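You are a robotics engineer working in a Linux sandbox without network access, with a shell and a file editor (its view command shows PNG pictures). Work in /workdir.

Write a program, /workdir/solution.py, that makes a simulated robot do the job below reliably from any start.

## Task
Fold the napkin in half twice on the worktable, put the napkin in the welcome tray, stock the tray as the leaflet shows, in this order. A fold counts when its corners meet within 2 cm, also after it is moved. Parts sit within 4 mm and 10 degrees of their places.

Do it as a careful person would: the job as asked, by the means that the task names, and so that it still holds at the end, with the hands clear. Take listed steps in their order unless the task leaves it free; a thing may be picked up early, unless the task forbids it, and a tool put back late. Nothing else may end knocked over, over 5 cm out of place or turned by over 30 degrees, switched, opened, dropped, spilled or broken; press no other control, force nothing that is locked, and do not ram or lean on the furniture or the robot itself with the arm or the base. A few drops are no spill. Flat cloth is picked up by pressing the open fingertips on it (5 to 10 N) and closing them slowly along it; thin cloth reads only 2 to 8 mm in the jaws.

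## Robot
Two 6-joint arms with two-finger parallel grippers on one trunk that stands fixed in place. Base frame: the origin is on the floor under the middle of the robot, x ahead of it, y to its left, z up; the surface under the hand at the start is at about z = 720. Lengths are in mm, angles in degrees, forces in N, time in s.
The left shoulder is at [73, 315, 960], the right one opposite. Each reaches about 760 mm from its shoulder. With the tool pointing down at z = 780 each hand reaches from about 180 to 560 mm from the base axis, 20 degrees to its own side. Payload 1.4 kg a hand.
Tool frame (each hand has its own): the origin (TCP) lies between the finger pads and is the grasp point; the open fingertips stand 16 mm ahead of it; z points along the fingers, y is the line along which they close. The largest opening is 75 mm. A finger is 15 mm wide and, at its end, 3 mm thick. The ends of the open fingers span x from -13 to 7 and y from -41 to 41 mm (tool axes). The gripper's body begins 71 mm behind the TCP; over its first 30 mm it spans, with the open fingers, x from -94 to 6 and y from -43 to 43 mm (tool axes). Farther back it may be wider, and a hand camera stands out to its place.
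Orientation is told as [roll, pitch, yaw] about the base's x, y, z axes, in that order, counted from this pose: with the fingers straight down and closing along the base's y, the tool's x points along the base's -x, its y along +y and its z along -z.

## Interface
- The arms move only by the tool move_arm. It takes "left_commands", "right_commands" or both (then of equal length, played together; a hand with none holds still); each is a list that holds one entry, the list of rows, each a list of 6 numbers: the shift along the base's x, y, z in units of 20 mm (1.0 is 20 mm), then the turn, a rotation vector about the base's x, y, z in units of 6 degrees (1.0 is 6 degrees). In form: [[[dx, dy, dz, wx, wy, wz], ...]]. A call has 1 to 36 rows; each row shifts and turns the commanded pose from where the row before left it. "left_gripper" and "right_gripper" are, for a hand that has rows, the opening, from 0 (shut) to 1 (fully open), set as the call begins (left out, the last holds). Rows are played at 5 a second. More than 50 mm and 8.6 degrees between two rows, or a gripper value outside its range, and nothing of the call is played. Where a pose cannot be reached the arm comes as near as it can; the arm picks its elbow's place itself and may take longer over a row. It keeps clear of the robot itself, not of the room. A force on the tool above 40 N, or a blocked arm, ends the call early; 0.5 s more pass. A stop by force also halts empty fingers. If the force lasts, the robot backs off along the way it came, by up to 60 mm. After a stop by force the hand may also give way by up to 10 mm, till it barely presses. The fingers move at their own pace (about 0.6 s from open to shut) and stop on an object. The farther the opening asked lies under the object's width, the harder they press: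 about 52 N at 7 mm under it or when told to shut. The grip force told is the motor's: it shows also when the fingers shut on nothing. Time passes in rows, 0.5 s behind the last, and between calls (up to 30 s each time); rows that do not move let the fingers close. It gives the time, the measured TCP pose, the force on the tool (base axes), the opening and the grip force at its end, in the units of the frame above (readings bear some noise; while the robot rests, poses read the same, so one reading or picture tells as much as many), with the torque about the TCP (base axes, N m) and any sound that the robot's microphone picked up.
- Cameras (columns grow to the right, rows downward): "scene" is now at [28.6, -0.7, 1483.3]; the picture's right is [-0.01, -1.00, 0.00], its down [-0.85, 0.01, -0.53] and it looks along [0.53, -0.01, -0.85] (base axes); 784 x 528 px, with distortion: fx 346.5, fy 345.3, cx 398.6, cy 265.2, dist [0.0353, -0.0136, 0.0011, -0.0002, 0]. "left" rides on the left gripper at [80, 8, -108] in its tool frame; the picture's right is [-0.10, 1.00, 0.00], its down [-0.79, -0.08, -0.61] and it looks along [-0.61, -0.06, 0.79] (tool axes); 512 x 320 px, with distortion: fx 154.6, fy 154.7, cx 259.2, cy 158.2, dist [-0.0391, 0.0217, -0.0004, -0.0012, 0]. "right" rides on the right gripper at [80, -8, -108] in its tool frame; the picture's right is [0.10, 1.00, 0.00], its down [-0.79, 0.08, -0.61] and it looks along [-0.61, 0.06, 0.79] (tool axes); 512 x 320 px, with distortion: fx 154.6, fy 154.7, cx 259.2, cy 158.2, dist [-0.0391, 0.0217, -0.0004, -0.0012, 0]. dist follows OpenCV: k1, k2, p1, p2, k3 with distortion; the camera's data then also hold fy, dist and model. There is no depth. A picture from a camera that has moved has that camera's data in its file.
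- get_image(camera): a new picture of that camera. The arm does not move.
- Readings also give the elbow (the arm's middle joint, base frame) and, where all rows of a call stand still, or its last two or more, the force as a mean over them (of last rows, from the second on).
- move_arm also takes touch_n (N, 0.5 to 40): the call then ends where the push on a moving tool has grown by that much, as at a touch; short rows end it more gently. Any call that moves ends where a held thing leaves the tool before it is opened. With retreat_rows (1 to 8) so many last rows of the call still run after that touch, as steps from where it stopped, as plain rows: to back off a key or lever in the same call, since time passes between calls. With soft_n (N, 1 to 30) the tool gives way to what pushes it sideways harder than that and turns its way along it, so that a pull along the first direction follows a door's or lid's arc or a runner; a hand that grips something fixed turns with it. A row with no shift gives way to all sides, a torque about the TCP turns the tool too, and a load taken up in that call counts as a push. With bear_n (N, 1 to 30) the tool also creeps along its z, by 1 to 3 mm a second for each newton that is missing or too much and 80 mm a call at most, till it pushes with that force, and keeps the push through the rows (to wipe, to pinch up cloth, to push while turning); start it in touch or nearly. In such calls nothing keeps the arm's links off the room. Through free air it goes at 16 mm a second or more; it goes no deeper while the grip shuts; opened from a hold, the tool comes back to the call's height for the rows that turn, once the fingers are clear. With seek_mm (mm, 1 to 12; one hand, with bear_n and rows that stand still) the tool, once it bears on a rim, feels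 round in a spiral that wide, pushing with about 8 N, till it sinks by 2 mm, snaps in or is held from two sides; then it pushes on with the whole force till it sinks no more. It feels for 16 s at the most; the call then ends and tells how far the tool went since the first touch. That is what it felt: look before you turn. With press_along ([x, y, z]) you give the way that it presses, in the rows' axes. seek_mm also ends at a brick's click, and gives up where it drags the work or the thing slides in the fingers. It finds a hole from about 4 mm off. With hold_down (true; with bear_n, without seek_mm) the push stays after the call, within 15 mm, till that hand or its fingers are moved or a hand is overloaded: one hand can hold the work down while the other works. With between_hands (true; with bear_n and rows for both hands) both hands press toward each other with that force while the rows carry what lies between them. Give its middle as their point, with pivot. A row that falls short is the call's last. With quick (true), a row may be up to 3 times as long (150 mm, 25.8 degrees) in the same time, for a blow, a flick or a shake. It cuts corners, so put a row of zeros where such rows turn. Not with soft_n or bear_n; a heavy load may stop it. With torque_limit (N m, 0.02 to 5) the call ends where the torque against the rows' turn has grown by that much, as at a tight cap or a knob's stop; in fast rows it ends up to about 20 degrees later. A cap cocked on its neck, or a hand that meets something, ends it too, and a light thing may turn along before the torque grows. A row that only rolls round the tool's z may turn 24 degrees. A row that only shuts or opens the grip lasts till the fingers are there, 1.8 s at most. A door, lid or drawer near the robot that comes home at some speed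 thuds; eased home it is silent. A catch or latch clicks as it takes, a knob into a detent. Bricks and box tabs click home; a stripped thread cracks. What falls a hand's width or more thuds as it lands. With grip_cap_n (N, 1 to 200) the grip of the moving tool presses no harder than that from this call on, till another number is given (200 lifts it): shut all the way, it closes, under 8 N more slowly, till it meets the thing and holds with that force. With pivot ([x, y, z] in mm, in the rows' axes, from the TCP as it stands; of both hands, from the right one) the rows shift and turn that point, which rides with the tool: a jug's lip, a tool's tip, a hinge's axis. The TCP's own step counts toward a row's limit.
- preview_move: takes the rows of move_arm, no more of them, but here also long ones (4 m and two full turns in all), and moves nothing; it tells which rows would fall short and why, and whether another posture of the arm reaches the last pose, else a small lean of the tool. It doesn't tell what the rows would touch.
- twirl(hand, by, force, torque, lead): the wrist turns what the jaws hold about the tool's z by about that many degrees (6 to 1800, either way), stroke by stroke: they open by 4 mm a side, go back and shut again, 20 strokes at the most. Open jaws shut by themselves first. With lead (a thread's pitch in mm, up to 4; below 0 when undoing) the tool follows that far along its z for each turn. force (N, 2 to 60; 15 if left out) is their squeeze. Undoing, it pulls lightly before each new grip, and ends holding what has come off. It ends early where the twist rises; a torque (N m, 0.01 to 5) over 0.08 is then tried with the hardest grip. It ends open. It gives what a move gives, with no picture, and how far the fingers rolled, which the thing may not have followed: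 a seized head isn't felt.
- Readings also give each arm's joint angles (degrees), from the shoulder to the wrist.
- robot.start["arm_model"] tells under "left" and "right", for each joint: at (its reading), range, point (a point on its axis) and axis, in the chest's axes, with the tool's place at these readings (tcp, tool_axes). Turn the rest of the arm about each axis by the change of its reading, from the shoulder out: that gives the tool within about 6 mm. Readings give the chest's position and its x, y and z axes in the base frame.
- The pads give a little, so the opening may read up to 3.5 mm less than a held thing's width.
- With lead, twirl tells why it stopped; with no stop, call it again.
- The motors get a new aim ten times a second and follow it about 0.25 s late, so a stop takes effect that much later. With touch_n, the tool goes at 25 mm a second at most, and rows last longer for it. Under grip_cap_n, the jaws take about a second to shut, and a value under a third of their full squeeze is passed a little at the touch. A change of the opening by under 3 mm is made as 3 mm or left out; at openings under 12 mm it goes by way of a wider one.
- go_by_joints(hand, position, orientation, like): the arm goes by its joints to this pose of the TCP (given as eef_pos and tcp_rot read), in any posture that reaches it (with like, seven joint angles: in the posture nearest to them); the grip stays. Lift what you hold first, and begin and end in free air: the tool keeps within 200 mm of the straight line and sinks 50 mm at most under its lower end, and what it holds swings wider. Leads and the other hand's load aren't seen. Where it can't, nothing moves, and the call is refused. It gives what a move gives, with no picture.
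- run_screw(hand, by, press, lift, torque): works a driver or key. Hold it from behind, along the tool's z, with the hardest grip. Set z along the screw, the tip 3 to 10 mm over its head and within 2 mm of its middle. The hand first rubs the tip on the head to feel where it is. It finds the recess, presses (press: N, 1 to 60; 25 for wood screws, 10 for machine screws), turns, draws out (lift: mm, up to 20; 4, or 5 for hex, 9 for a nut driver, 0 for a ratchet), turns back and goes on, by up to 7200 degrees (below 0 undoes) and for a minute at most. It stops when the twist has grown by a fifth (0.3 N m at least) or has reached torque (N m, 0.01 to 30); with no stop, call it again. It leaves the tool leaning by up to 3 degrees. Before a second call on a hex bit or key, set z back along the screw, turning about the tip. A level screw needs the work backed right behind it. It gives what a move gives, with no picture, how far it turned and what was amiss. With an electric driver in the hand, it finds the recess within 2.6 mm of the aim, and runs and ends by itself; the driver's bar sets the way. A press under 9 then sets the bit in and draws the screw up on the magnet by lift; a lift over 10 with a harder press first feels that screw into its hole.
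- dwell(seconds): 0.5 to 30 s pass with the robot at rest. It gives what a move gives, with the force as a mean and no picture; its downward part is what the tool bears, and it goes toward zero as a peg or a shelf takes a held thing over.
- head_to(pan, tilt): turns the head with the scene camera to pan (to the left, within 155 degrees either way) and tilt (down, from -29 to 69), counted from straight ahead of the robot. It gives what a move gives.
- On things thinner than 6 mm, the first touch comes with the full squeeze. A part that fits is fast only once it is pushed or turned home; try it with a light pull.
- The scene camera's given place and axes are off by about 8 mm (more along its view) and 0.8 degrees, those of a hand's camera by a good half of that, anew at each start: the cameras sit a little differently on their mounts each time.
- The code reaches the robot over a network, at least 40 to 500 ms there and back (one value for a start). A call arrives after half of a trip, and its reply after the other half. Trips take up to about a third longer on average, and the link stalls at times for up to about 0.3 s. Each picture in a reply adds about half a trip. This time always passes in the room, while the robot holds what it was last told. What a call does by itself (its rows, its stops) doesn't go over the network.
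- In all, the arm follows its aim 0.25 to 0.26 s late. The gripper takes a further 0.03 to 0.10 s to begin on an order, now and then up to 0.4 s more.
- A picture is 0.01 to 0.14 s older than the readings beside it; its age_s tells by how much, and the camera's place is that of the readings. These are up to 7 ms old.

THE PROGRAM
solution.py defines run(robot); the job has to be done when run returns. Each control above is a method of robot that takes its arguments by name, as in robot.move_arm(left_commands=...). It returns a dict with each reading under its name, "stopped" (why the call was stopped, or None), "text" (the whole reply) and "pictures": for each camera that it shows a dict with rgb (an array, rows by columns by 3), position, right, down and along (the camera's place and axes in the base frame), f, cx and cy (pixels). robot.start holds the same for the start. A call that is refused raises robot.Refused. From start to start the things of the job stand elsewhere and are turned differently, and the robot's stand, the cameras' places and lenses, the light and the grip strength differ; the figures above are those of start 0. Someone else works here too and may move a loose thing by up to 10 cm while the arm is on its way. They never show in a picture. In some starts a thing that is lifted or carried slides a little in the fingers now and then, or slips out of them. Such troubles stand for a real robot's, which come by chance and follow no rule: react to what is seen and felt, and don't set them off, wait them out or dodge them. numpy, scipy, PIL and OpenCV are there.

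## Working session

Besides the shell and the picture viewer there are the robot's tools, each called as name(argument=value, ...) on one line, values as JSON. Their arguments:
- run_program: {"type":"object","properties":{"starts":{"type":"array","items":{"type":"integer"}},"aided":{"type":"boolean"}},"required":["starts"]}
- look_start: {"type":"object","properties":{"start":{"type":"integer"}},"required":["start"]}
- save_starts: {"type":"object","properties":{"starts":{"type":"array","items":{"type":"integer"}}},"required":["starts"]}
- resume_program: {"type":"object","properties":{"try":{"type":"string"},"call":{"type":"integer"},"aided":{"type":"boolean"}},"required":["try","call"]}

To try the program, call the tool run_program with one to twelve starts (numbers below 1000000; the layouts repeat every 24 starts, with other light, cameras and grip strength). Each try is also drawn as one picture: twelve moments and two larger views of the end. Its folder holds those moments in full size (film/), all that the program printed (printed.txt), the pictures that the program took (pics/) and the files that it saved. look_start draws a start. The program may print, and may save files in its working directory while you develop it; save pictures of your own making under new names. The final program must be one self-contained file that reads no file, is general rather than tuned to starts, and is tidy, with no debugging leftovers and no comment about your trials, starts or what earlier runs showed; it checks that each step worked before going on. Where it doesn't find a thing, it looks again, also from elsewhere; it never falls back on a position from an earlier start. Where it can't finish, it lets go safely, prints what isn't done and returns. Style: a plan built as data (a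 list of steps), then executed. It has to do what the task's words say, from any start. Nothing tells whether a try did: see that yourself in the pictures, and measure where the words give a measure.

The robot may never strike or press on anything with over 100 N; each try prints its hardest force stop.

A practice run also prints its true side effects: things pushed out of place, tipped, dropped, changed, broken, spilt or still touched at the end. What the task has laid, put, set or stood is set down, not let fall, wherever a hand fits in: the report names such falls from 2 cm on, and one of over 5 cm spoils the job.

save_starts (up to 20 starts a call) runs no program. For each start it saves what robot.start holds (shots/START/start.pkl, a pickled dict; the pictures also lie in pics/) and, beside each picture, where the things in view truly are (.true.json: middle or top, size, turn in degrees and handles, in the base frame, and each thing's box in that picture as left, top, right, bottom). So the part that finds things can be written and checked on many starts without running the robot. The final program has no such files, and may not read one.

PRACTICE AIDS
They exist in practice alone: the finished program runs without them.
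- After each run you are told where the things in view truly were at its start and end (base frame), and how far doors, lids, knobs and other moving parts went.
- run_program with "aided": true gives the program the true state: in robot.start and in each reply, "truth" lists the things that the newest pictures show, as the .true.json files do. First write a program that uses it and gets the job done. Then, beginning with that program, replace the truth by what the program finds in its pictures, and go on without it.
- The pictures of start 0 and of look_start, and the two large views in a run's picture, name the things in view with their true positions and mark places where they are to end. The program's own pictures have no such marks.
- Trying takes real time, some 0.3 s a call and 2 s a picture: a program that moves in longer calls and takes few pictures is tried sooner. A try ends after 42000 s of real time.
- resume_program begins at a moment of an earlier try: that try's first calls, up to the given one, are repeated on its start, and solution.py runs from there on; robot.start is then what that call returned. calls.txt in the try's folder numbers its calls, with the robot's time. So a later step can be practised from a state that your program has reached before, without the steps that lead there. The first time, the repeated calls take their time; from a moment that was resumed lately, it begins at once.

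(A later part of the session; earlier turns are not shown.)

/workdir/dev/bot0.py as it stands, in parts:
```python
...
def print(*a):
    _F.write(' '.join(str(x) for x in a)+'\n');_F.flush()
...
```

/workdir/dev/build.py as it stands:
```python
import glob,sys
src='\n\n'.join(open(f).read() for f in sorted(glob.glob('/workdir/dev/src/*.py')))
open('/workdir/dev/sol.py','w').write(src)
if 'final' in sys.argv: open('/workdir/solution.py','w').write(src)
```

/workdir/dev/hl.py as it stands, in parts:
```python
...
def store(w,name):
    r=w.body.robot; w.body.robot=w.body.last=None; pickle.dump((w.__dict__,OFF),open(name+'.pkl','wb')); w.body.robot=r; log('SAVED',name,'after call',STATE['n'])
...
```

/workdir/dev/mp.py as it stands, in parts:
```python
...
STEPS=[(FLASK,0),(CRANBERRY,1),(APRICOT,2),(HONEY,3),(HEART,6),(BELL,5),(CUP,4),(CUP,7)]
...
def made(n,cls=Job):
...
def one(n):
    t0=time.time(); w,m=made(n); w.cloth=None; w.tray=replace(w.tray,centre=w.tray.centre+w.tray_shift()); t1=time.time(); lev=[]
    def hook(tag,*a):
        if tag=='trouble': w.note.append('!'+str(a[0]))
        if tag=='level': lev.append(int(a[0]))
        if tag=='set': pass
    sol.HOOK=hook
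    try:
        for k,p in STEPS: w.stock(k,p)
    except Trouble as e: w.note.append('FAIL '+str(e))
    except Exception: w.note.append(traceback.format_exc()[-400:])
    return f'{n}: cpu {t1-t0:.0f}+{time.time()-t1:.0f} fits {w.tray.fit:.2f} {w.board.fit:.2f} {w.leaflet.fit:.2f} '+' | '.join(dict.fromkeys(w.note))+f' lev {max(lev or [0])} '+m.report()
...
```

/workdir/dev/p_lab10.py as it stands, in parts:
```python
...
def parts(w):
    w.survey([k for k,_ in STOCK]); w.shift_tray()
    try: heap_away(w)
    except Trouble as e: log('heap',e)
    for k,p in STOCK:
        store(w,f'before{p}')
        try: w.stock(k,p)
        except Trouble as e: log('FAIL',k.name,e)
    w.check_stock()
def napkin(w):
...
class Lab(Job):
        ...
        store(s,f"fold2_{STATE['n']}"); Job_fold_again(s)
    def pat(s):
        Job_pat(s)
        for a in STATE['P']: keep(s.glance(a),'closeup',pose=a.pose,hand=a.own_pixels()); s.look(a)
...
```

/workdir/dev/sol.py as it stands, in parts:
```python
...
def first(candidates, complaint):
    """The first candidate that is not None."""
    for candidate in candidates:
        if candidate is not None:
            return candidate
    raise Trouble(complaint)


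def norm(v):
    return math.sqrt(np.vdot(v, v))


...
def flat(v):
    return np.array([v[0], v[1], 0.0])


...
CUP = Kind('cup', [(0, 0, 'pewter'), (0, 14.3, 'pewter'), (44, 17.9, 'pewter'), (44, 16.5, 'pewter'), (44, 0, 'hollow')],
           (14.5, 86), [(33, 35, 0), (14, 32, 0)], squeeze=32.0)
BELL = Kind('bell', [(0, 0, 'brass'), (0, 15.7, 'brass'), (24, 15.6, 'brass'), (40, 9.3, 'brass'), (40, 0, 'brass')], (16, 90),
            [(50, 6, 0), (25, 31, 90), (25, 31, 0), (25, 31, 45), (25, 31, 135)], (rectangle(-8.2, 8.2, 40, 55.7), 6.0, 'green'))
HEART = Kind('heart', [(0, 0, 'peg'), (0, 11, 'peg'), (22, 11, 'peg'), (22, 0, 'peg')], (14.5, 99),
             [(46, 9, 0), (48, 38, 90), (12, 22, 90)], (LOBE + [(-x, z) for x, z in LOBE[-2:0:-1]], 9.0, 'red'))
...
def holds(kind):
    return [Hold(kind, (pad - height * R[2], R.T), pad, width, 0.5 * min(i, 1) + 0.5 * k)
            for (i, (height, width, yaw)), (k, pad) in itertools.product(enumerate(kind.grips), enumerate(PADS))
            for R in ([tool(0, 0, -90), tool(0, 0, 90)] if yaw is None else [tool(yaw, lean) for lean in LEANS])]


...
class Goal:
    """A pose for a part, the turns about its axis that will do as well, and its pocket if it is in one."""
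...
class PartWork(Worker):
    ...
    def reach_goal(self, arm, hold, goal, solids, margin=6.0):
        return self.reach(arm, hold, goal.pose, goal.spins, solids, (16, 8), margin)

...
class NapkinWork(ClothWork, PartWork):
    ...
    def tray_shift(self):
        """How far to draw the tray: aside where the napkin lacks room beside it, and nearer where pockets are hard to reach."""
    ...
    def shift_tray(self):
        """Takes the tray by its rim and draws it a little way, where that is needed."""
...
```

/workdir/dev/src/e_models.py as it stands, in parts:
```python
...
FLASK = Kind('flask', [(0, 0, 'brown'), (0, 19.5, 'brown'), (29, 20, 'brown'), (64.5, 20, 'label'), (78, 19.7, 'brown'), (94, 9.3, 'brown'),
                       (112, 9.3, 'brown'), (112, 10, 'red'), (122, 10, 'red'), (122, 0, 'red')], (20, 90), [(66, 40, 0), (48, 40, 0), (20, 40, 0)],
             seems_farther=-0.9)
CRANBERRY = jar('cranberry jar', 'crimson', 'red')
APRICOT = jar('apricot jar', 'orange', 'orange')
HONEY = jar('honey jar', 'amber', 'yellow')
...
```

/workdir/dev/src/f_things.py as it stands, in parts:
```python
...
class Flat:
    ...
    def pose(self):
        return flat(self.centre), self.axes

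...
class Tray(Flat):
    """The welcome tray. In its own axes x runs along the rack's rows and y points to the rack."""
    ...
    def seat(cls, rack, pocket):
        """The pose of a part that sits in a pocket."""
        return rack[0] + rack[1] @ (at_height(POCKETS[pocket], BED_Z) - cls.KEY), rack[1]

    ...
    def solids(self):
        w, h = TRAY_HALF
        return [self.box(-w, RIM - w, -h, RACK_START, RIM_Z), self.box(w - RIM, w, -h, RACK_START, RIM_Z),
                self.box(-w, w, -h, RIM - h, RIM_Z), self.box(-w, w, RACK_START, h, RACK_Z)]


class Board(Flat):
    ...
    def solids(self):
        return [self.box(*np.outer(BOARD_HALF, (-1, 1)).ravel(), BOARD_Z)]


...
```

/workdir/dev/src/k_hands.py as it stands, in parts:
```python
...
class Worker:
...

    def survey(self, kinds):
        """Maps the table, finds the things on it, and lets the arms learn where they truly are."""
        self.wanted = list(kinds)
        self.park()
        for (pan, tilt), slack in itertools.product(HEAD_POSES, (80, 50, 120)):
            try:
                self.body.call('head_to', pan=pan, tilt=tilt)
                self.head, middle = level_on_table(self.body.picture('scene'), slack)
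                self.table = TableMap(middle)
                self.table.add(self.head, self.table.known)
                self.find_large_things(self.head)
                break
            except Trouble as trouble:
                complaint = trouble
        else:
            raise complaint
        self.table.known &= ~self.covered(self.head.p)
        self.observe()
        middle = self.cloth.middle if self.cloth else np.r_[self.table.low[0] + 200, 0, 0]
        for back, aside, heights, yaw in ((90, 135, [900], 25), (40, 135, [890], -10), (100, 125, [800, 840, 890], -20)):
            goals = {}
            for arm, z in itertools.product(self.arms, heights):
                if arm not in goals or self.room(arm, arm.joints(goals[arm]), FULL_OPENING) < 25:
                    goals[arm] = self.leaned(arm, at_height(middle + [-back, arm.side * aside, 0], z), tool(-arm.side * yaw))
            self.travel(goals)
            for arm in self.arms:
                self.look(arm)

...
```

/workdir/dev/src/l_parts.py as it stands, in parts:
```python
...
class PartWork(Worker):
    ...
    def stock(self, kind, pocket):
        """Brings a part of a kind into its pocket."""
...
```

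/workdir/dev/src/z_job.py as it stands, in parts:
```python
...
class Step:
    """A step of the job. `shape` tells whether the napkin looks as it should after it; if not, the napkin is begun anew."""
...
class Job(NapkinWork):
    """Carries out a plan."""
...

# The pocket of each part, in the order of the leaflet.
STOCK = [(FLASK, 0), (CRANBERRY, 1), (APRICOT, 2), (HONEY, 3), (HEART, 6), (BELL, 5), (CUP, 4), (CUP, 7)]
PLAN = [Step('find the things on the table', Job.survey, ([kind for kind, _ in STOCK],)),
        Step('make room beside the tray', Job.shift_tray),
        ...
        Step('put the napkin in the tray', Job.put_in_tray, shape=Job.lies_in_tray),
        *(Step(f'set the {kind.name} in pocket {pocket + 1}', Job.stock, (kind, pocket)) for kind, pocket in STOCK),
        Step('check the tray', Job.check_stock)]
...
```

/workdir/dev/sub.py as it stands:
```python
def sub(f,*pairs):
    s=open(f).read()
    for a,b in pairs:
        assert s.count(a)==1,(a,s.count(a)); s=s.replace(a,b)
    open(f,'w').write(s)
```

```bash
cd /workdir/dev; cat src/l_parts.py
```

```text
# ---------------------------------------------------------------- handling the parts

# Points of the pads that may meet a part, the best first.
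PADS = np.array([[-1.0, 0, 0], [1, 0, 8], [4, 0, 11]])
LEANS = [*range(-65, 66, 5), *range(-150, -79, 10), *range(80, 151, 10)]
ANY_SPIN = range(0, 360, 10)
POCKET_DEPTH = RACK_Z - BED_Z


@dataclass(eq=False)
class Hold:
    """How a part sits in the fingers: the pose of its foot in the tool's frame, and the point of the pads that meets it."""
    kind: Kind
    foot: tuple
    pad: np.ndarray
    width: float
    cost: float

    def tool_at(self, pose, spin=0):
        R = pose[1] @ turn(math.radians(spin) * Z) @ self.foot[1].T
        return pose[0] - R @ self.foot[0], R

    def part_at(self, pose):
        return Part(self.kind, (pose[0] + pose[1] @ self.foot[0], pose[1] @ self.foot[1]))

    def tilt_cost(self, pose):
        return min((np.degrees(np.arccos(clamp(-self.tool_at(pose, spin)[1][2, 2]))) / 40) ** 2 for spin in range(0, 360, 90))

    def spheres(self, pose):
        """Spheres round the part for a pose of the tool."""
        radius, (p, R) = max(self.kind.widest, self.width / 2, 16), self.part_at(pose).pose
        heights = np.linspace(radius / 2, self.kind.height - radius / 2, int(self.kind.height / radius) + 1)
        return p + heights[:, None] * R[:, 2], np.full(len(heights), 1.12 * radius)

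    def closed_at(self, meant, pose):
        """The hold that comes of shutting the fingers at `pose` instead of the pose that was meant."""
        S = turn(turn_of(pose[1].T @ meant[1]) * Y)
        return replace(self, foot=(S @ self.foot[0] + (meant[0] - pose[0]) @ pose[1] * [1, 0, 1], S @ self.foot[1]))

    def is_like(self, other):
        return self.kind is other.kind and self.width == other.width and angle_between(self.foot[1], other.foot[1]) < 25

    def seen(self, pose, view, hidden_by):
        """The hold as a picture shows it, for the part may have slid between the pads."""
        middle, part, fits = pose[0] + pose[1] @ self.pad, self.part_at(pose), []
        lever = (middle - part.pose[0]) @ part.pose[1]
        spread = np.array([2.5, 1.5, 2.5, 1.5, 3, 1.5] if self.width < 12 else [2.5, 1.5, 2.5, 3, 3, 3])
        for slid, swung in [(slid, 0) for slid in (0, -7, 7, -14, 14)] + [(0, swung) for swung in (-14, 14, -28, 28, -42, 42)]:
            R = turn(math.radians(swung) * pose[1][:, 1]) @ part.pose[1]
            edges = self.kind.edges((view.p - middle) @ R + lever) - [lever, 0 * Z]
            (p, R), fit = fit_edges(view, edges, (middle + slid * R[:, 2], R), spread, pose[1], (5, 4, 3, 2, 1.5, 1.5), hidden_by)
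            fits.append((fit - abs(slid) / 70 - 0.12 * (swung != 0), (pose[1].T @ (p - R @ lever - pose[0]), pose[1].T @ R)))
            if fits[0][0] > 0.62:
                break
        fit, foot = max(fits, key=lambda f: f[0])
        HOOK('inhand', self, foot, fit, view, pose, hidden_by)
        return replace(self, foot=foot) if fit > 0.35 else self


@functools.cache
def holds(kind):
    return [Hold(kind, (pad - height * R[2], R.T), pad, width, 0.5 * min(i, 1) + 0.5 * k)
            for (i, (height, width, yaw)), (k, pad) in itertools.product(enumerate(kind.grips), enumerate(PADS))
            for R in ([tool(0, 0, -90), tool(0, 0, 90)] if yaw is None else [tool(yaw, lean) for lean in LEANS])]


def above(pose, by):
    """A tool's pose drawn back upward, along the pads."""
    return shifted(pose, by * unit(Z - pose[1][2, 1] * pose[1][:, 1]))


def spins_of(kind):
    """The turns about its axis that leave a part as it is."""
    return (0, 180) if kind.slab else ANY_SPIN


def sits_in(part, seat):
    """Whether a sighting shows a part upright in its pocket and, if it is not round, along the rack."""
    off, R = part.pose[0] - seat[0], seat[1].T @ part.pose[1]
    askew = part.kind.slab and abs(wrap(bearing(R[:, 0]), 180)) > 7.5
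    return part.fit > 0.45 and norm(flat(off)) < 6 and abs(off[2]) < 4.2 and R[2, 2] > 0.985 and not askew


@dataclass
class Reach:
    """A hand at a part, with the opening that it has room for."""
    pose: tuple
    opening: float
    cost: float


@dataclass
class Goal:
    """A pose for a part, the turns about its axis that will do as well, and its pocket if it is in one."""
    pose: tuple
    spins: range
    cost: float = 0.0
    pocket: int = None


@dataclass
class Move:
    arm: Arm
    hold: Hold
    pick: Reach
    goal: Goal
    cost: float


class PartWork(Worker):
    """Taking parts, standing them up, handing them over by way of the table and setting them into their pockets."""

    failed_holds = ()
    move = None

    def reach(self, arm, hold, pose, spins, solids, spares=(24, 14, 8), margin=6.0):
        """The best way for a hand to come down with a hold at a part's pose, or None. `margin` is kept from joint ends and things."""
        choices, best = [], None
        for spin in spins:
            p, R = hold.tool_at(pose, spin)
            if abs(R[2, 1]) < 0.52 and R[2, 2] < -0.4 and arm.chain.solve((p, R), -6) is not None:
                q = arm.joints((p, R), margin)
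                if q is not None:
                    tilt = np.degrees(np.arccos(clamp(-R[2, 2])))
                    sight = np.linspace(p + 25 * Z + R @ arm.camera.p, pose[0] + 45 * Z, 7), np.zeros(7)
                    blind = max(26 - clearance(sight, solids), 0) / 14
                    choices.append(((tilt / 40) ** 2 + (R[2, 1] / 0.25) ** 2 + (q[5] / 1.7) ** 4 + (q[4] / 2 - 0.785) ** 2 + blind ** 2, q, (p, R)))
        for cost, q, at in sorted(choices, key=lambda choice: choice[0]):
            if best and cost > best.cost:
                break
            for k, spare in enumerate(spares) if arm.joints(above(at, 50), margin / 2) is not None else ():
                room = self.room_above(arm, q, at, hold.width + spare, solids)
                total = cost + 0.5 * k + (max(16 - room, 0) / 7) ** 2
                if room > margin - 1 and (not best or total < best.cost):
                    best = Reach(at, hold.width + spare, total)
                if room > 16:
                    break
        return best

    @staticmethod
    def room_above(arm, q, pose, opening, solids):
        """How much room a hand has on its way down to a pose. The fingers need less than the rest."""
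        (middles, radii), n = arm.shape(q, opening), 2 * len(FINGER)
        over_table = middles[:, 2] - radii - TABLE_Z
        room = min(over_table[n:].min() - 3, 4 + 3 * over_table[:n].min())
        radii = np.r_[radii[:n] - 3, radii[n:]]
        way = np.vstack([middles + above(pose, by)[0] - pose[0] for by in (0, 20, 50)])
        return room if room < 0 else min(room, clearance((way, np.tile(radii, 3)), solids))

    def reach_goal(self, arm, hold, goal, solids, margin=6.0):
        return self.reach(arm, hold, goal.pose, goal.spins, solids, (16, 8), margin)

    def hold_cost(self, hold):
        return hold.cost + 1.5 * sum(map(hold.is_like, self.failed_holds))

    def plan(self, arms, part, goals, useful=lambda pose: True):
        """A cheap move that takes a part to one of the goals, where its pose is `useful`; None if there is none."""
        solids, moves = self.solids(part), []
        for arm in arms if goals else ():
            wanted = len(moves) + 3
            for hold in sorted(holds(part.kind), key=lambda hold: self.hold_cost(hold) + hold.tilt_cost(part.pose) + hold.tilt_cost(goals[0].pose)):
                pick = hold.tilt_cost(goals[0].pose) < 3 and self.reach(arm, hold, part.pose, spins_of(part.kind), solids)
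                for goal in goals if pick else ():
                    put = self.reach_goal(arm, hold, goal, solids)
                    if put and useful(hold.part_at(put.pose).pose):
                        loose_turn = 2.0 * (goal.pocket is not None and part.kind is BELL and hold.width > 12)
                        fixed = replace(goal, pose=hold.part_at(put.pose).pose, spins=spins_of(part.kind) if goal.spins is ANY_SPIN else goal.spins)
                        moves.append(Move(arm, hold, pick, fixed, self.hold_cost(hold) + pick.cost + put.cost + goal.cost + loose_turn))
                        break
                if len(moves) >= wanted:
                    break
        return min(moves, key=lambda move: move.cost, default=None)

    def spots(self, wish, part=None, count=10, apart=45):
        """Free spots of the table with their costs, roomy ones near a wished point first."""
        points = self.table.points[25:190:8, 40:-40:8].reshape(-1, 3) + 15 * Z
        room = np.min([solid.distance(points - 10 * Z) for solid in self.things(part) + [self.tray.hull] + self.kept_free], axis=0)
        if self.cloth:
            outline = self.cloth.outline[:, :2].astype(np.float32)
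            room = np.minimum(room, [-cv2.pointPolygonTest(outline, tuple(p[:2]), True) for p in points])
        costs = np.linalg.norm(points[:, :2] - wish[:2], axis=1) / 150 + (np.maximum(90 - room, 0) / 35) ** 2 + 1e3 * (room < 38)
        found = []
        for i in np.argsort(costs):
            if len(found) < count and costs[i] < 1e3 and all(norm(flat(points[i] - other)) > apart for _, other in found):
                found.append((costs[i], at_height(points[i], TABLE_Z)))
        return found

    @property
    def middle(self):
        """The place on the table that both hands reach best."""
        return np.array([self.table.low[0] + 105, 0, TABLE_Z])

    def standing_goals(self, wish, part=None, **options):
        return [Goal((spot, np.eye(3)), ANY_SPIN, cost) for cost, spot in self.spots(wish, part, **options)]

    def lying_goals(self, kind, wish, part=None):
        return [Goal((p[0], R), spins_of(kind), cost) for cost, spot in self.spots(wish, part, 3, 70) for yaw in range(0, 360, 30)
                for p, R in [resting(kind, True, self.floor)(spot[None], yaw)]]

    def next_move(self, part, pocket):
        """The move that brings a part nearest to its pocket."""
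        kind, solids = part.kind, self.solids(part)
        seat = Goal(Tray.seat(self.tray.rack, pocket), spins_of(kind), pocket=pocket)
        fitting = (hold for hold in sorted(holds(kind), key=lambda hold: hold.cost + 2 * hold.tilt_cost(seat.pose))
                   if self.reach_goal(self.right, hold, seat, solids))
        onward = list(itertools.islice(fitting, 12))
        if not onward:
            raise Trouble(f'the pocket for the {kind.name} is out of reach')

        def goes_on(pose):
            return any(self.reach(self.right, hold, pose, spins_of(kind), solids) for hold in onward)

        def stands_up(pose):
            return self.plan(self.arms, replace(part, pose=pose), standing[:3])

        def moves():
            direct = None if part.lying else self.plan([self.right], part, [seat])
            if direct and (direct.pick.cost < 1.2 or norm(flat(part.middle - self.middle)) < 110):
                yield direct
            yield self.plan(self.arms, part, standing, goes_on) or direct
            yield self.plan(self.arms, part, self.standing_goals(self.middle + 150 * Y, part, count=16, apart=80) * part.lying)
            yield self.plan(self.arms, part, self.lying_goals(kind, self.middle + [40, 60, 0], part) * part.lying, stands_up)

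        standing, found = self.standing_goals(self.middle, part), []
        for move in filter(None, moves()):
            found.append((self.hold_cost(move.hold) + move.pick.cost + 3 * len(found), move))
            if min(cost for cost, _ in found) < 3 * len(found) + 2:
                break
        return min(found, key=lambda choice: choice[0], default=(0, None))[1]

    def way_aside(self, part, wish):
        """A move that takes a part to a free spot near a point."""
        return (self.plan(self.arms, part, self.standing_goals(wish, part))
                or self.plan(self.arms, part, self.lying_goals(part.kind, wish, part) * part.lying))

    @staticmethod
    def tipped(kind, seat):
        """Poses of a part that leans on the rim of a pocket."""
        return [(seat[0] + kind.profile[1][1] * math.sin(math.radians(tilt)) * Z - 0.2 * tilt * way, turn(math.radians(tilt) * np.cross(Z, way)) @ seat[1])
                for tilt in (15, 35, 55) for way in map(heading, range(0, 360, 30))]

    def sighting(self, view, hand, part, guesses=(), itself=None):
        """A part near where it is expected in a hand's picture."""
        others = np.any([hand & False] + [other.pixels(view) for other in self.parts if other is not itself
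                                          and norm(other.middle - part.middle) < 120], axis=0)
        votes = Votes(view, self.table, 45, hand | others & ~part.pixels(view), grow(silhouette(view, self.board.solids()), 2))
        return close_sighting(votes, part, guesses, self.floor, hand)

    def sight(self, arm, part):
        """Looks at a loose part from above and corrects what is known of it."""
        view, seats = self.look(arm), [Tray.seat(self.tray.rack, pocket) for pocket in range(len(POCKETS)) if pocket not in self.seated]
        guesses = [pose for seat in seats if norm(flat(seat[0] - part.middle)) < 30 for pose in [seat] + self.tipped(part.kind, seat)]
        seen = self.sighting(view, arm.own_pixels(), part, guesses, part)
        HOOK('sight', part, seen, view)
        if seen.score * seen.fit < 200 and (seen.fit < 0.45 or seen.score < 60):
            raise Trouble(f'the {part.kind.name} is not where it was seen')
        part.pose = seen.pose
        if seen.pose[1][2, 2] > 0.993:
            part.pose = seen.middle - seen.kind.height / 2 * Z, turn(np.radians(bearing(seen.pose[1][:, 0])) * Z)

    def pick(self, part, planner):
        """Takes a part for the present move, or for a new one from the planner if it lies differently. Returns the arm and the goal."""
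        for _ in range(4):
            move, arm, hovered = self.move, self.move.arm, self.move.pick.pose
            self.travel({arm: self.raised(arm, above(hovered, 50), 15), **self.parking(self.other(arm))}, dict.fromkeys(self.arms, FULL_OPENING))
            self.sight(arm, part)
            near = [spin for spin in spins_of(part.kind) if angle_between(move.hold.tool_at(part.pose, spin)[1], hovered[1]) < 25]
            pick = self.reach(arm, move.hold, part.pose, near, self.solids(part), margin=4)
            if pick and norm(pick.pose[0] - hovered[0]) < 30:
                break
            self.move = first([planner()], f'no hand can take the {part.kind.name}')
        else:
            raise Trouble(f'the {part.kind.name} is seen differently each time')
        self.body.move({arm: [above(pick.pose, 45)]}, pace=14, grips={arm: pick.opening})
        self.body.move({arm: [above(pick.pose, 1)]}, pace=10)
        self.body.settle({arm: pick.pose}, within=1.5, rounds=2, upright=1.0, degrees=2.5)
        HOOK('atpick', arm, pick, move)
        if norm(arm.pose[0] - pick.pose[0]) > 9:
            raise Trouble(f'the hand does not get to the {part.kind.name}')
        hold = move.hold.closed_at(pick.pose, arm.pose)
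        self.body.grip({arm: 0}, rows=8, grip_cap_n=part.kind.squeeze)
        arm.hold = hold
        self.check_hold(arm)
        self.loose.remove(part)
        return arm, move.goal

    @staticmethod
    def check_hold(arm):
        hold = arm.hold
        if not (max(hold.width - 5.5, 1.5) < arm.opening < hold.width + 4 and arm.squeeze > 2):
            arm.hold = None
            raise Trouble(f'the {hold.kind.name} is not in the fingers')

    def low_way(self, arm, goal):
        """A joint track that takes a held part to a pose, no higher than it must go to clear the things."""
        hold, solids = arm.hold, self.solids()

        def spheres(q):
            return tuple(map(np.concatenate, zip(arm.shape(q, hold.width), hold.spheres(arm.to_true(arm.chain.pose(q))))))

        def at_level(q, level, least=-1e3):
            for _ in range(2):
                middles, radii = spheres(q)
                p, R = arm.to_true(arm.chain.pose(q))
                try:
                    q = arm.joints(self.leaned(arm, nib_of((p, R)) + max(level - (middles[:, 2] - radii).min(), least) * Z, R, 3.0), 1)
                except Trouble:
                    break
            return q

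        end = first([arm.joints(goal, 1)], f'the {arm.name} hand cannot reach {goal[0].round()}')
        for level in TABLE_Z + np.array([8, 25, 42, 60, 80, 110, 150, 200]):
            a, b = at_level(arm.q, level, 0), at_level(end, level, 0)
            over = [a] + [at_level(q, level) for q in np.linspace(a, b, int(np.abs(b - a).max() / 0.12) + 3)[1:-1]] + [b]
            if all(clearance(spheres(q), solids) > 7 for q in over):
                break
        HOOK('level', level - TABLE_Z)
        rise, fall = (self.joints_between(arm, *ends) for ends in ((arm.q, a), (b, end)))
        return arm.along_joints(*rise, *over, *fall, end)

    @staticmethod
    def joints_between(arm, a, b):
        between = (arm.chain.solve(blend(arm.chain.pose(a), arm.chain.pose(b), t), 1) for t in (0.25, 0.5, 0.75))
        return [q for q in between if q is not None]

    def in_front_of(self, point, arm, view):
        """The pixels of a hand's picture that the hand covers, or parts that are nearer than a point."""
        nearer = [part.pixels(view) for part in self.parts if norm(part.middle - view.p) < norm(point - view.p) and norm(part.middle - point) > 20]
        return np.any(nearer + [arm.own_pixels()], axis=0)

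    def see_hold(self, arm, view):
        arm.hold = arm.hold.seen(arm.pose, view, self.in_front_of(arm.pose[0], arm, view))

    def bring_over(self, arm, goal, height):
        """Carries the held part to above a goal, and looks how it sits in the fingers there. Returns the picture and the part's pose to be."""
        for _ in range(3):
            put = first([self.reach_goal(arm, arm.hold, goal, self.solids(), 1.0)], f'the {arm.hold.kind.name} cannot be set down as it is held')
            pose = arm.hold.part_at(put.pose).pose
            self.body.follow({arm: self.low_way(arm, shifted(put.pose, height * Z))}, pace=24, rest=2)
            self.check_hold(arm)
            view = self.look(arm)
            self.see_hold(arm, view)
            again = self.reach(arm, arm.hold, pose, [0], self.solids(), (16, 8), 1.0)
            if again and angle_between(again.pose[1], put.pose[1]) < 10:
                return view, pose, again.opening
        raise Trouble(f'the {arm.hold.kind.name} keeps turning in the fingers')

    def release(self, arm, opening):
        arm.hold = None
        self.body.grip({arm: opening}, rows=4)
        self.body.move({arm: [self.raised(arm, arm.pose, 25), self.raised(arm, arm.pose, 65)]}, pace=12)

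    def set_down(self, arm, goal):
        _, pose, opening = self.bring_over(arm, goal, 22)
        self.body.move({arm: [shifted(arm.hold.tool_at(pose), 4 * Z)]}, pace=6)
        self.body.bear_down(arm, 2.0, 6)
        HOOK('set', arm, pose)
        part = arm.hold.part_at(arm.pose)
        self.loose.append(replace(part, pose=(at_height(part.pose[0], pose[0][2]), pose[1])))
        self.release(arm, opening)

    def rack_in(self, arm, view, rack, part, shifts=(0,)):
        """The rack's pose near a guess in a hand's picture, in which a part hides some of it."""
        behind = [arm.own_pixels(), part.pixels(view)] + [Part(kind, Tray.seat(rack, k)).pixels(view) for k, kind in self.seated.items()]
        rack, fit = self.tray.rack_seen(view, rack, grow(np.any(behind, axis=0), 1), shifts)
        HOOK('rack', rack, fit, view, behind)
        if fit < 0.4 - 0.08 * len(self.failed_holds):
            raise Trouble('the tray is not where it was seen')
        return rack

    def aim(self, arm, goal, rack):
        """Brings the held part high over its pocket. Returns the rack's pose, the tool's pose that seats the part, and the opening to let go with."""
        spin = bearing(goal.pose[1][:, 0]) - self.tray.yaw
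        for _ in range(3):
            seat = Tray.seat(rack, goal.pocket)
            view, pose, opening = self.bring_over(arm, replace(goal, pose=(seat[0], seat[1] @ turn(np.radians(spin) * Z))), POCKET_DEPTH + 20)
            part, turned = arm.hold.part_at(arm.pose), bearing((seat[1].T @ pose[1])[:, 0])
            rack = self.rack_in(arm, view, rack, part, (0, -10, 10))
            at = arm.hold.tool_at(Tray.seat(rack, goal.pocket), turned)
            HOOK('off', part.middle - Tray.seat(rack, goal.pocket)[0], arm)
            if norm(flat(at[0] - arm.pose[0])) < 9:
                break
        return rack, at, opening

    def lower(self, arm, at):
        """Lets the held part down into a pocket. Tells whether the hand got deep enough."""
        over = shifted(at, (POCKET_DEPTH + 4) * Z)
        for _ in range(2):
            self.body.move({arm: [over]}, pace=6)
            self.body.settle({arm: over}, within=0.6, rounds=4, upright=0.3, degrees=2.0)
            HOOK('over', arm, at)
            self.body.move({arm: [shifted(at, (POCKET_DEPTH - 4) * Z)]}, pace=4, loaded=True)
            miss = norm(flat(arm.pose[0] - at[0]))
            HOOK('rim', arm, at)
            self.body.bear_down(arm, 2.0, 4)
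            HOOK('down', arm, at)
            self.check_hold(arm)
            if arm.pose[0][2] < at[0][2] + 6:
                return True
            if miss < 1.0:
                break
        return False

    def in_pocket(self, arm, kind, rack, pocket, shifts=(0,)):
        """The part at a pocket as a hand's picture shows it, and whether it sits there as it should."""
        view = self.glance(arm)
        part = Part(kind, Tray.seat(self.rack_in(arm, view, rack, Part(kind, Tray.seat(rack, pocket)), shifts), pocket))
        seat, hidden_by = part.pose, self.in_front_of(part.middle, arm, view)
        seen = part.fitted(view, np.array([1.5, 1.5, 2, 2, 2, 6]), reaches=(4, 3, 2, 1.5, 1.5), hidden_by=hidden_by)
        if not sits_in(seen, seat):
            seen = self.sighting(view, arm.own_pixels(), part, self.tipped(kind, seat))
        HOOK('inpocket', seen, seat, view, pocket)
        return seen, sits_in(seen, seat)

    def is_in_pocket(self, kind, pocket):
        """Goes and looks from close by whether a part sits in a pocket."""
        arm, seat = self.right, Tray.seat(self.tray.rack, pocket)[0]
        way = unit(flat(seat) - arm.chain.base)
        self.travel({arm: self.leaned(arm, seat + (kind.height + 55) * Z - 15 * way, tool(bearing(way)), room=12, opening=50)}, {arm: 50})
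        self.look(arm)
        return self.in_pocket(arm, kind, self.tray.rack, pocket, (0, -10, 10))[1]

    def insert(self, arm, goal):
        """Sets the held part into its pocket, guided by pictures that show both."""
        kind, pocket, rack = arm.hold.kind, goal.pocket, self.tray.rack
        for nudge in (0, 0, 2, -2, 0, 3.5, -3.5):
            rack, at, opening = self.aim(arm, goal, rack)
            at = shifted(at, (kind.seems_farther + nudge) * unit(flat(-at[1] @ arm.camera.p)))
            if self.lower(arm, at) and self.stays_upright(arm):
                break
            self.body.move({arm: [shifted(at, (POCKET_DEPTH + 12) * Z)]}, pace=6)
        else:
            raise Trouble(f'the {kind.name} does not go into its pocket')
        self.release(arm, opening)
        seen, sits = self.in_pocket(arm, kind, rack, pocket)
        if not sits:
            self.loose.append(seen)
            raise Trouble(f'the {kind.name} does not sit in its pocket')
        self.count_seated(kind, pocket)

    def stays_upright(self, arm):
        """Whether the held part has kept its place in the fingers, as it does unless it is pushed on the pocket's rim."""
        before = arm.hold
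        self.see_hold(arm, self.glance(arm))
        HOOK('kept', before, arm.hold)
        return angle_between(before.foot[1], arm.hold.foot[1]) < 9 and norm(before.foot[0] - arm.hold.foot[0]) < 6.5

    def count_seated(self, kind, pocket):
        HOOK('seated', kind, pocket)
        self.wanted.remove(kind)
        self.seated[pocket] = kind

    def rid_of(self, arm):
        """Empties a hand after a mishap."""
        try:
            if arm.hold:
                self.check_hold(arm)
                self.body.move({arm: [self.raised(arm, arm.pose, 15)]}, pace=8)
                goals = self.standing_goals(self.middle) + self.lying_goals(arm.hold.kind, self.middle)
                self.set_down(arm, first((goal for goal in goals if self.reach_goal(arm, arm.hold, goal, self.solids())), 'no place'))
        except Trouble:
            if arm.hold:
                lowest = (arm.hold.spheres(arm.pose)[0][:, 2].min() - arm.hold.kind.widest / 2 - TABLE_Z)
                self.body.play({arm: arm.along_line(shifted(arm.pose, -lowest * Z))}, pace=6, touch_n=8)
        if nib_of(arm.pose)[2] < TRAVEL_Z - 40:
            self.release(arm, min(arm.opening + 16, FULL_OPENING))

    def make(self, part, planner):
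        """Makes the move that a planner gives for a part. Tells whether there was one."""
        self.move = planner()
        if not self.move:
            return False
        try:
            arm, goal = self.pick(part, planner)
            (self.set_down if goal.pocket is None else self.insert)(arm, goal)
            self.failed_holds = ()
        except Trouble:
            self.failed_holds += (self.move.hold,)
            for arm in self.arms:
                self.rid_of(arm)
            raise
        return True

    def make_room(self, place, but=None):
        """Takes the part that is nearest to a place, of those that can be taken, out of the way."""
        wishes = [np.array([self.table.low[0] + x, y, TABLE_Z]) for x, y in ((130, 440), (110, 0), (110, 250))]
        wish = next(wish for wish in wishes if norm(wish - place) > 220)
        for part in sorted(self.loose, key=lambda part: norm(part.middle - place) + 3 * max(130 - norm(part.middle - wish), 0))[:4]:
            if part is not but and self.make(part, functools.partial(self.way_aside, part, wish)):
                return
        raise Trouble('nothing can be taken out of the way')

    def stock(self, kind, pocket):
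        """Brings a part of a kind into its pocket."""
        complaint, self.kept_free = Trouble(f'the {kind.name} does not get into its pocket'), []
        for _ in range(14):
            try:
                self.observe()
                part = min((part for part in self.loose if part.kind is kind), default=None,
                           key=lambda part: norm(part.middle - self.middle) - 1e3 * (self.tray.hull.distance(part.pose[0]) < 0))
                first([part], f'the {kind.name} is not seen')
                if norm(flat(part.middle - Tray.seat(self.tray.rack, pocket)[0])) < 12 and self.is_in_pocket(kind, pocket):
                    self.loose.remove(part)
                    self.count_seated(kind, pocket)
                elif not self.make(part, functools.partial(self.next_move, part, pocket)):
                    self.make_room(part.middle, part)
            except Trouble as trouble:
                complaint = trouble
                HOOK('trouble', trouble)
            if pocket in self.seated:
                return
        raise complaint

    def check_stock(self):
        """Takes a last look at the tray, with the hands away from it."""
        self.observe()
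        view = self.overview()
        for pocket, kind in self.seated.items():
            part = Part(kind, Tray.seat(self.tray.rack, pocket))
            HOOK('final', part.fitted(view, np.array([2, 2, 0.1, 0.1, 0.1, 3]), reaches=(1.5, 1.5)).scored(Votes(view, self.table, 22)), pocket)
```

```bash
cd /workdir/dev; cat > t138.py <<'E'
from mp import *
for n in (7,8,9,20,15,11):
    w,m=made(n,Job); sh=w.tray_shift(); 
    d=lambda:[round(norm(flat(Tray.seat(w.tray.rack,k)[0])-w.right.chain.base)) for _,k in STEPS]
    print(n,w.tray.centre,round(w.tray.yaw),d(),'shift',sh,end=' '); w.tray=replace(w.tray,centre=w.tray.centre+sh); print(d())
    if n==7:
        print(w.right.chain.base,[ (k.name[:5],Tray.seat(w.tray.rack,p)[0].round()) for k,p in STEPS]); w.loose=[]
        for seated in ({}, {0:FLASK},{0:FLASK,1:CRANBERRY},{0:FLASK,1:CRANBERRY,2:APRICOT}):
            w.seated=seated; seat=Goal(Tray.seat(w.tray.rack,3),ANY_SPIN,pocket=3)
            r=[(h,w.reach_goal(w.right,h,seat,w.solids())) for h in holds(HONEY)]
            print(len(seated),[(round(hs.ypl(x.pose[1])[0]),round(hs.ypl(x.pose[1])[1]),round(x.cost,1)) for h,x in r if x][:12])
E
timeout 280 python t138.py; grep -n "POCKETS\|HONEY =\|APRICOT =\|CRANBERRY =\|FLASK =\|CUP =\|BELL =\|HEART =" src/e_models.py src/f_things.py | cut -c1-260
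```

```text
7 [ 570. -574.   -0.] -81 [663, 687, 715, 745, 659, 628, 601, 691] shift [-33.  19.   0.] [626, 650, 677, 707, 621, 590, 564, 653]
[  60. -300.    0.] [('flask', array([ 668., -451.,  726.])), ('cranb', array([ 676., -505.,  726.])), ('apric', array([ 685., -560.,  726.])), ('honey', array([ 694., -614.,  726.])), ('heart', array([ 618., -572.,  726.])), ('bell', array([ 609., -517.,  726.])), ('cup', array([ 601., -462.,  726.])), ('cup', array([ 626., -624.,  726.]))]
0 [(-21, 60, np.float64(4.1)), (-21, 60, np.float64(2.9))]
1 [(-21, 60, np.float64(4.1)), (-21, 60, np.float64(2.9))]
2 [(-21, 60, np.float64(4.1)), (-21, 60, np.float64(2.9))]
3 []
8 [ 485. -543.   -0.] -109 [627, 630, 638, 650, 571, 562, 559, 585] shift [-10.  37.   0.] [606, 606, 612, 622, 545, 538, 538, 556]
9 [ 538. -507.   -0.] -16 [442, 496, 550, 605, 546, 490, 435, 599] shift [0. 0. 0.] [442, 496, 550, 605, 546, 490, 435, 599]
20 [ 561. -423.   -0.] 177 [638, 588, 538, 490, 509, 562, 614, 460] shift [-33. -19.   0.] [617, 568, 520, 474, 487, 539, 590, 439]
15 [ 549. -411.   -0.] -4 [420, 474, 528, 583, 525, 469, 414, 578] shift [0. 0. 0.] [420, 474, 528, 583, 525, 469, 414, 578]
11 [ 479. -355.   -0.] 9 [325, 379, 434, 489, 437, 381, 326, 490] shift [ -0. -38.   0.] [318, 373, 428, 483, 436, 381, 327, 488]
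src/e_models.py:241:FLASK = Kind('flask', [(0, 0, 'brown'), (0, 19.5, 'brown'), (29, 20, 'brown'), (64.5, 20, 'label'), (78, 19.7, 'brown'), (94, 9.3, 'brown'),
src/e_models.py:244:CRANBERRY = jar('cranberry jar', 'crimson', 'red')
src/e_models.py:245:APRICOT = jar('apricot jar', 'orange', 'orange')
src/e_models.py:246:HONEY = jar('honey jar', 'amber', 'yellow')
src/e_models.py:247:CUP = Kind('cup', [(0, 0, 'pewter'), (0, 14.3, 'pewter'), (44, 17.9, 'pewter'), (44, 16.5, 'pewter'), (44, 0, 'hollow')],
src/e_models.py:249:BELL = Kind('bell', [(0, 0, 'brass'), (0, 15.7, 'brass'), (24, 15.6, 'brass'), (40, 9.3, 'brass'), (40, 0, 'brass')], (16, 90),
src/e_models.py:251:HEART = Kind('heart', [(0, 0, 'peg'), (0, 11, 'peg'), (22, 11, 'peg'), (22, 0, 'peg')], (14.5, 99),
src/f_things.py:11:POCKETS = [(-82.5, 145.3, 21.4), (-27.5, 145.3, 21.4), (27.5, 145.3, 21.4), (82.5, 145.3, 21.4),
src/f_things.py:79:        for x, y, r in POCKETS:
src/f_things.py:93:        ways = np.vstack([circle(r, step) for _, _, r in POCKETS])
src/f_things.py:94:        middles = np.array([(x, y, RACK_Z, r) for x, y, r in POCKETS for _ in circle(r, step)])
src/f_things.py:121:        return rack[0] + rack[1] @ (at_height(POCKETS[pocket], BED_Z) - cls.KEY), rack[1]
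```

```bash
cd /workdir/dev; python - <<'E'
from sub import sub
sub('src/l_parts.py',('''    def check_stock(self):''','''    def stock_all(self, *items):
        """Brings parts into their pockets, the farthest pocket first."""
        for kind, pocket in sorted(items, key=lambda item: -norm(Tray.seat(self.tray.rack, item[1])[0] - self.right.chain.base)):
            if pocket not in self.seated:
                self.stock(kind, pocket)

    def check_stock(self):'''))
sub('src/z_job.py',('''# The pocket of each part, in the order of the leaflet.
STOCK = [(FLASK, 0), (CRANBERRY, 1), (APRICOT, 2), (HONEY, 3), (HEART, 6), (BELL, 5), (CUP, 4), (CUP, 7)]
PLAN = [Step('find the things on the table', Job.survey, ([kind for kind, _ in STOCK],)),''','''# The leaflet's steps, with the pocket of each part.
LEAFLET = {'the flask': [(FLASK, 0)],
           'the jars': [(CRANBERRY, 1), (APRICOT, 2), (HONEY, 3)],
           'the heart and the bell': [(HEART, 6), (BELL, 5)],
           'the cups': [(CUP, 4), (CUP, 7)]}
PLAN = [Step('find the things on the table', Job.survey, [kind for items in LEAFLET.values() for kind, _ in items]),'''),
('''        *(Step(f'set the {kind.name} in pocket {pocket + 1}', Job.stock, (kind, pocket)) for kind, pocket in STOCK),''','''        *(Step(f'set {name} in the tray', Job.stock_all, items) for name, items in LEAFLET.items()),'''))
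sub('src/k_hands.py',('def survey(self, kinds):','def survey(self, *kinds):'))
sub('mp.py',("        for k,p in STEPS: w.stock(k,p)","        for items in LEAFLET.values(): w.stock_all(*items)"))
sub('p_lab10.py',("    w.survey([k for k,_ in STOCK]); w.shift_tray()","    w.survey(*PLAN[0].arguments); w.shift_tray()"),
("""    for k,p in STOCK:
        store(w,f'before{p}')
        try: w.stock(k,p)
        except Trouble as e: log('FAIL',k.name,e)
    w.check_stock()""","""    for items in LEAFLET.values(): w.stock_all(*items)
    w.check_stock()"""),
("    def pat(s):","""    def stock(s,k,p):
        store(s,f'before{p}')
        try: super().stock(k,p)
        except Trouble as e: log('FAIL',k.name,e)
    def pat(s):"""))
E
grep -n "LEAFLET" src/*.py | head; python build.py; (timeout 560 python mp.py 7 8 3 22 2>&1 | cut -c1-700)
```

```text
src/f_things.py:18:LEAFLET_SIZE = (420.0, 297.0)
src/f_things.py:19:LEAFLET_UP = np.array([0.0, 0.5, 0.866])
src/f_things.py:162:    COLOUR, KEY, REACH = 'paper', (TABLE_Z + 4) * Z + LEAFLET_SIZE[1] / 2 * LEAFLET_UP, 156
src/f_things.py:164:    SHEET = rectangle(*np.outer(LEAFLET_SIZE, (-0.5, 0.5)).ravel())
src/f_things.py:169:        w, h = np.array(LEAFLET_SIZE) / 2
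src/f_things.py:172:        return joined(patch(rectangle(*box), cls.KEY, X, LEAFLET_UP, colour, step) for *box, colour in strips)
src/f_things.py:180:        return strokes(np.array(cls.SHEET) @ [X, LEAFLET_UP] + cls.KEY, 10)
src/f_things.py:183:        back = np.cross(LEAFLET_UP, X)
src/f_things.py:184:        return [Solid(self.at(*(self.KEY + 20 * back)), self.axes @ np.array([X, LEAFLET_UP, -back]).T, np.r_[LEAFLET_SIZE, 40] / 2)]
src/z_job.py:57:LEAFLET = {'the flask': [(FLASK, 0)],
7: cpu 8+126 fits 1.00 0.88 0.69 flask:l30>S c1 | flask:r40>P c2 | honey:r60>P c6 101s | apric~:r45>S c3 | apric:r50>P c4 2s | cranb:l35>S c2 | cranb:r55>P c8 3s | heart:l0>S c0 | heart:r40>P c3 | bell:l0>S c0 | bell:r30>P c6 | cup:l0>S c0 | cup:r50>P c5 | cup~:l33>S c9 2s | cup:r25>P c2 lev 150 gap 181  room -4 (left finger vs 11@[407.  -1. 740.] nib [403.   2. 754.] in ['make', 'set_down', 'release', 'move']) j3 36 short 0 t 561
8: cpu 8+39 fits 1.00 0.77 0.69 flask:l5>S c0 | flask:r35>P c2 | honey:l-10>S c2 | honey:r35>P c2 | apric:r40>P c3 2s | cranb:l25>S c1 | cranb:r45>P c6 3s | heart~:l1>L c2 5s | heart~:r44>S c6 | heart:r20>P c2 | bell:r35>P c6 | cup~:l-24>L c3 8s | cup~:l-30>S c5 3s | cup:r-15>P c3 | cup:l-0>S c0 | cup:r-15>P c2 lev 150 gap 206  room -3 (left finger vs 14@[406.   1. 728.] nib [409.  31. 729.] in ['make', 'set_down', 'release', 'move']) j3 29 short 0 t 607
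3: cpu 8+33 fits 0.99 0.94 0.65 flask~:l10>L c1 2s | flask~:r45>S c3 | flask:r-0>P c0 | cranb~:l30>L c2 5s | cranb~:r45>S c3 4s | cranb:r-5>P c2 | apric~:l-40>S c3 | apric:r-5>P c1 | honey:l0>S c0 | honey:r-5>P c0 | bell:l-5>S c1 | bell:r5>P c1 | heart~:l9>L c4 3s | heart~:l44>S c7 | heart:r-0>P c0 | cup:l-0>S c0 | cup:r-5>P c1 lev 80 gap 153  room -5 (left finger vs 13@[356.   5. 740.] nib [351.  10. 752.] in ['make', 'set_down', 'release', 'move']) j3 38 short 0 t 672
22: cpu 8+28 fits 0.97 0.82 0.70 flask~:l-0>L c4 2s | flask~:r45>S c3 | flask:r35>P c2 | honey~:l0>L c1 5s | honey~:l40>S c5 | honey:r35>P c2 | apric:r40>P c3 | cranb:l20>S c1 | cranb:r45>P c5 3s | heart:l0>S c0 | heart:r20>P c1 | bell:l-5>S c1 | bell:r20>P c5 | cup:l-0>S c0 | cup:r20>P c2 | cup:r-10>P c3 lev 150 gap 189  room -5 (left finger vs 11@[406.   3. 740.] nib [403.   9. 751.] in ['stock_all', 'stock', 'make', 'set_down']) j3 31 short 0 t 618
```

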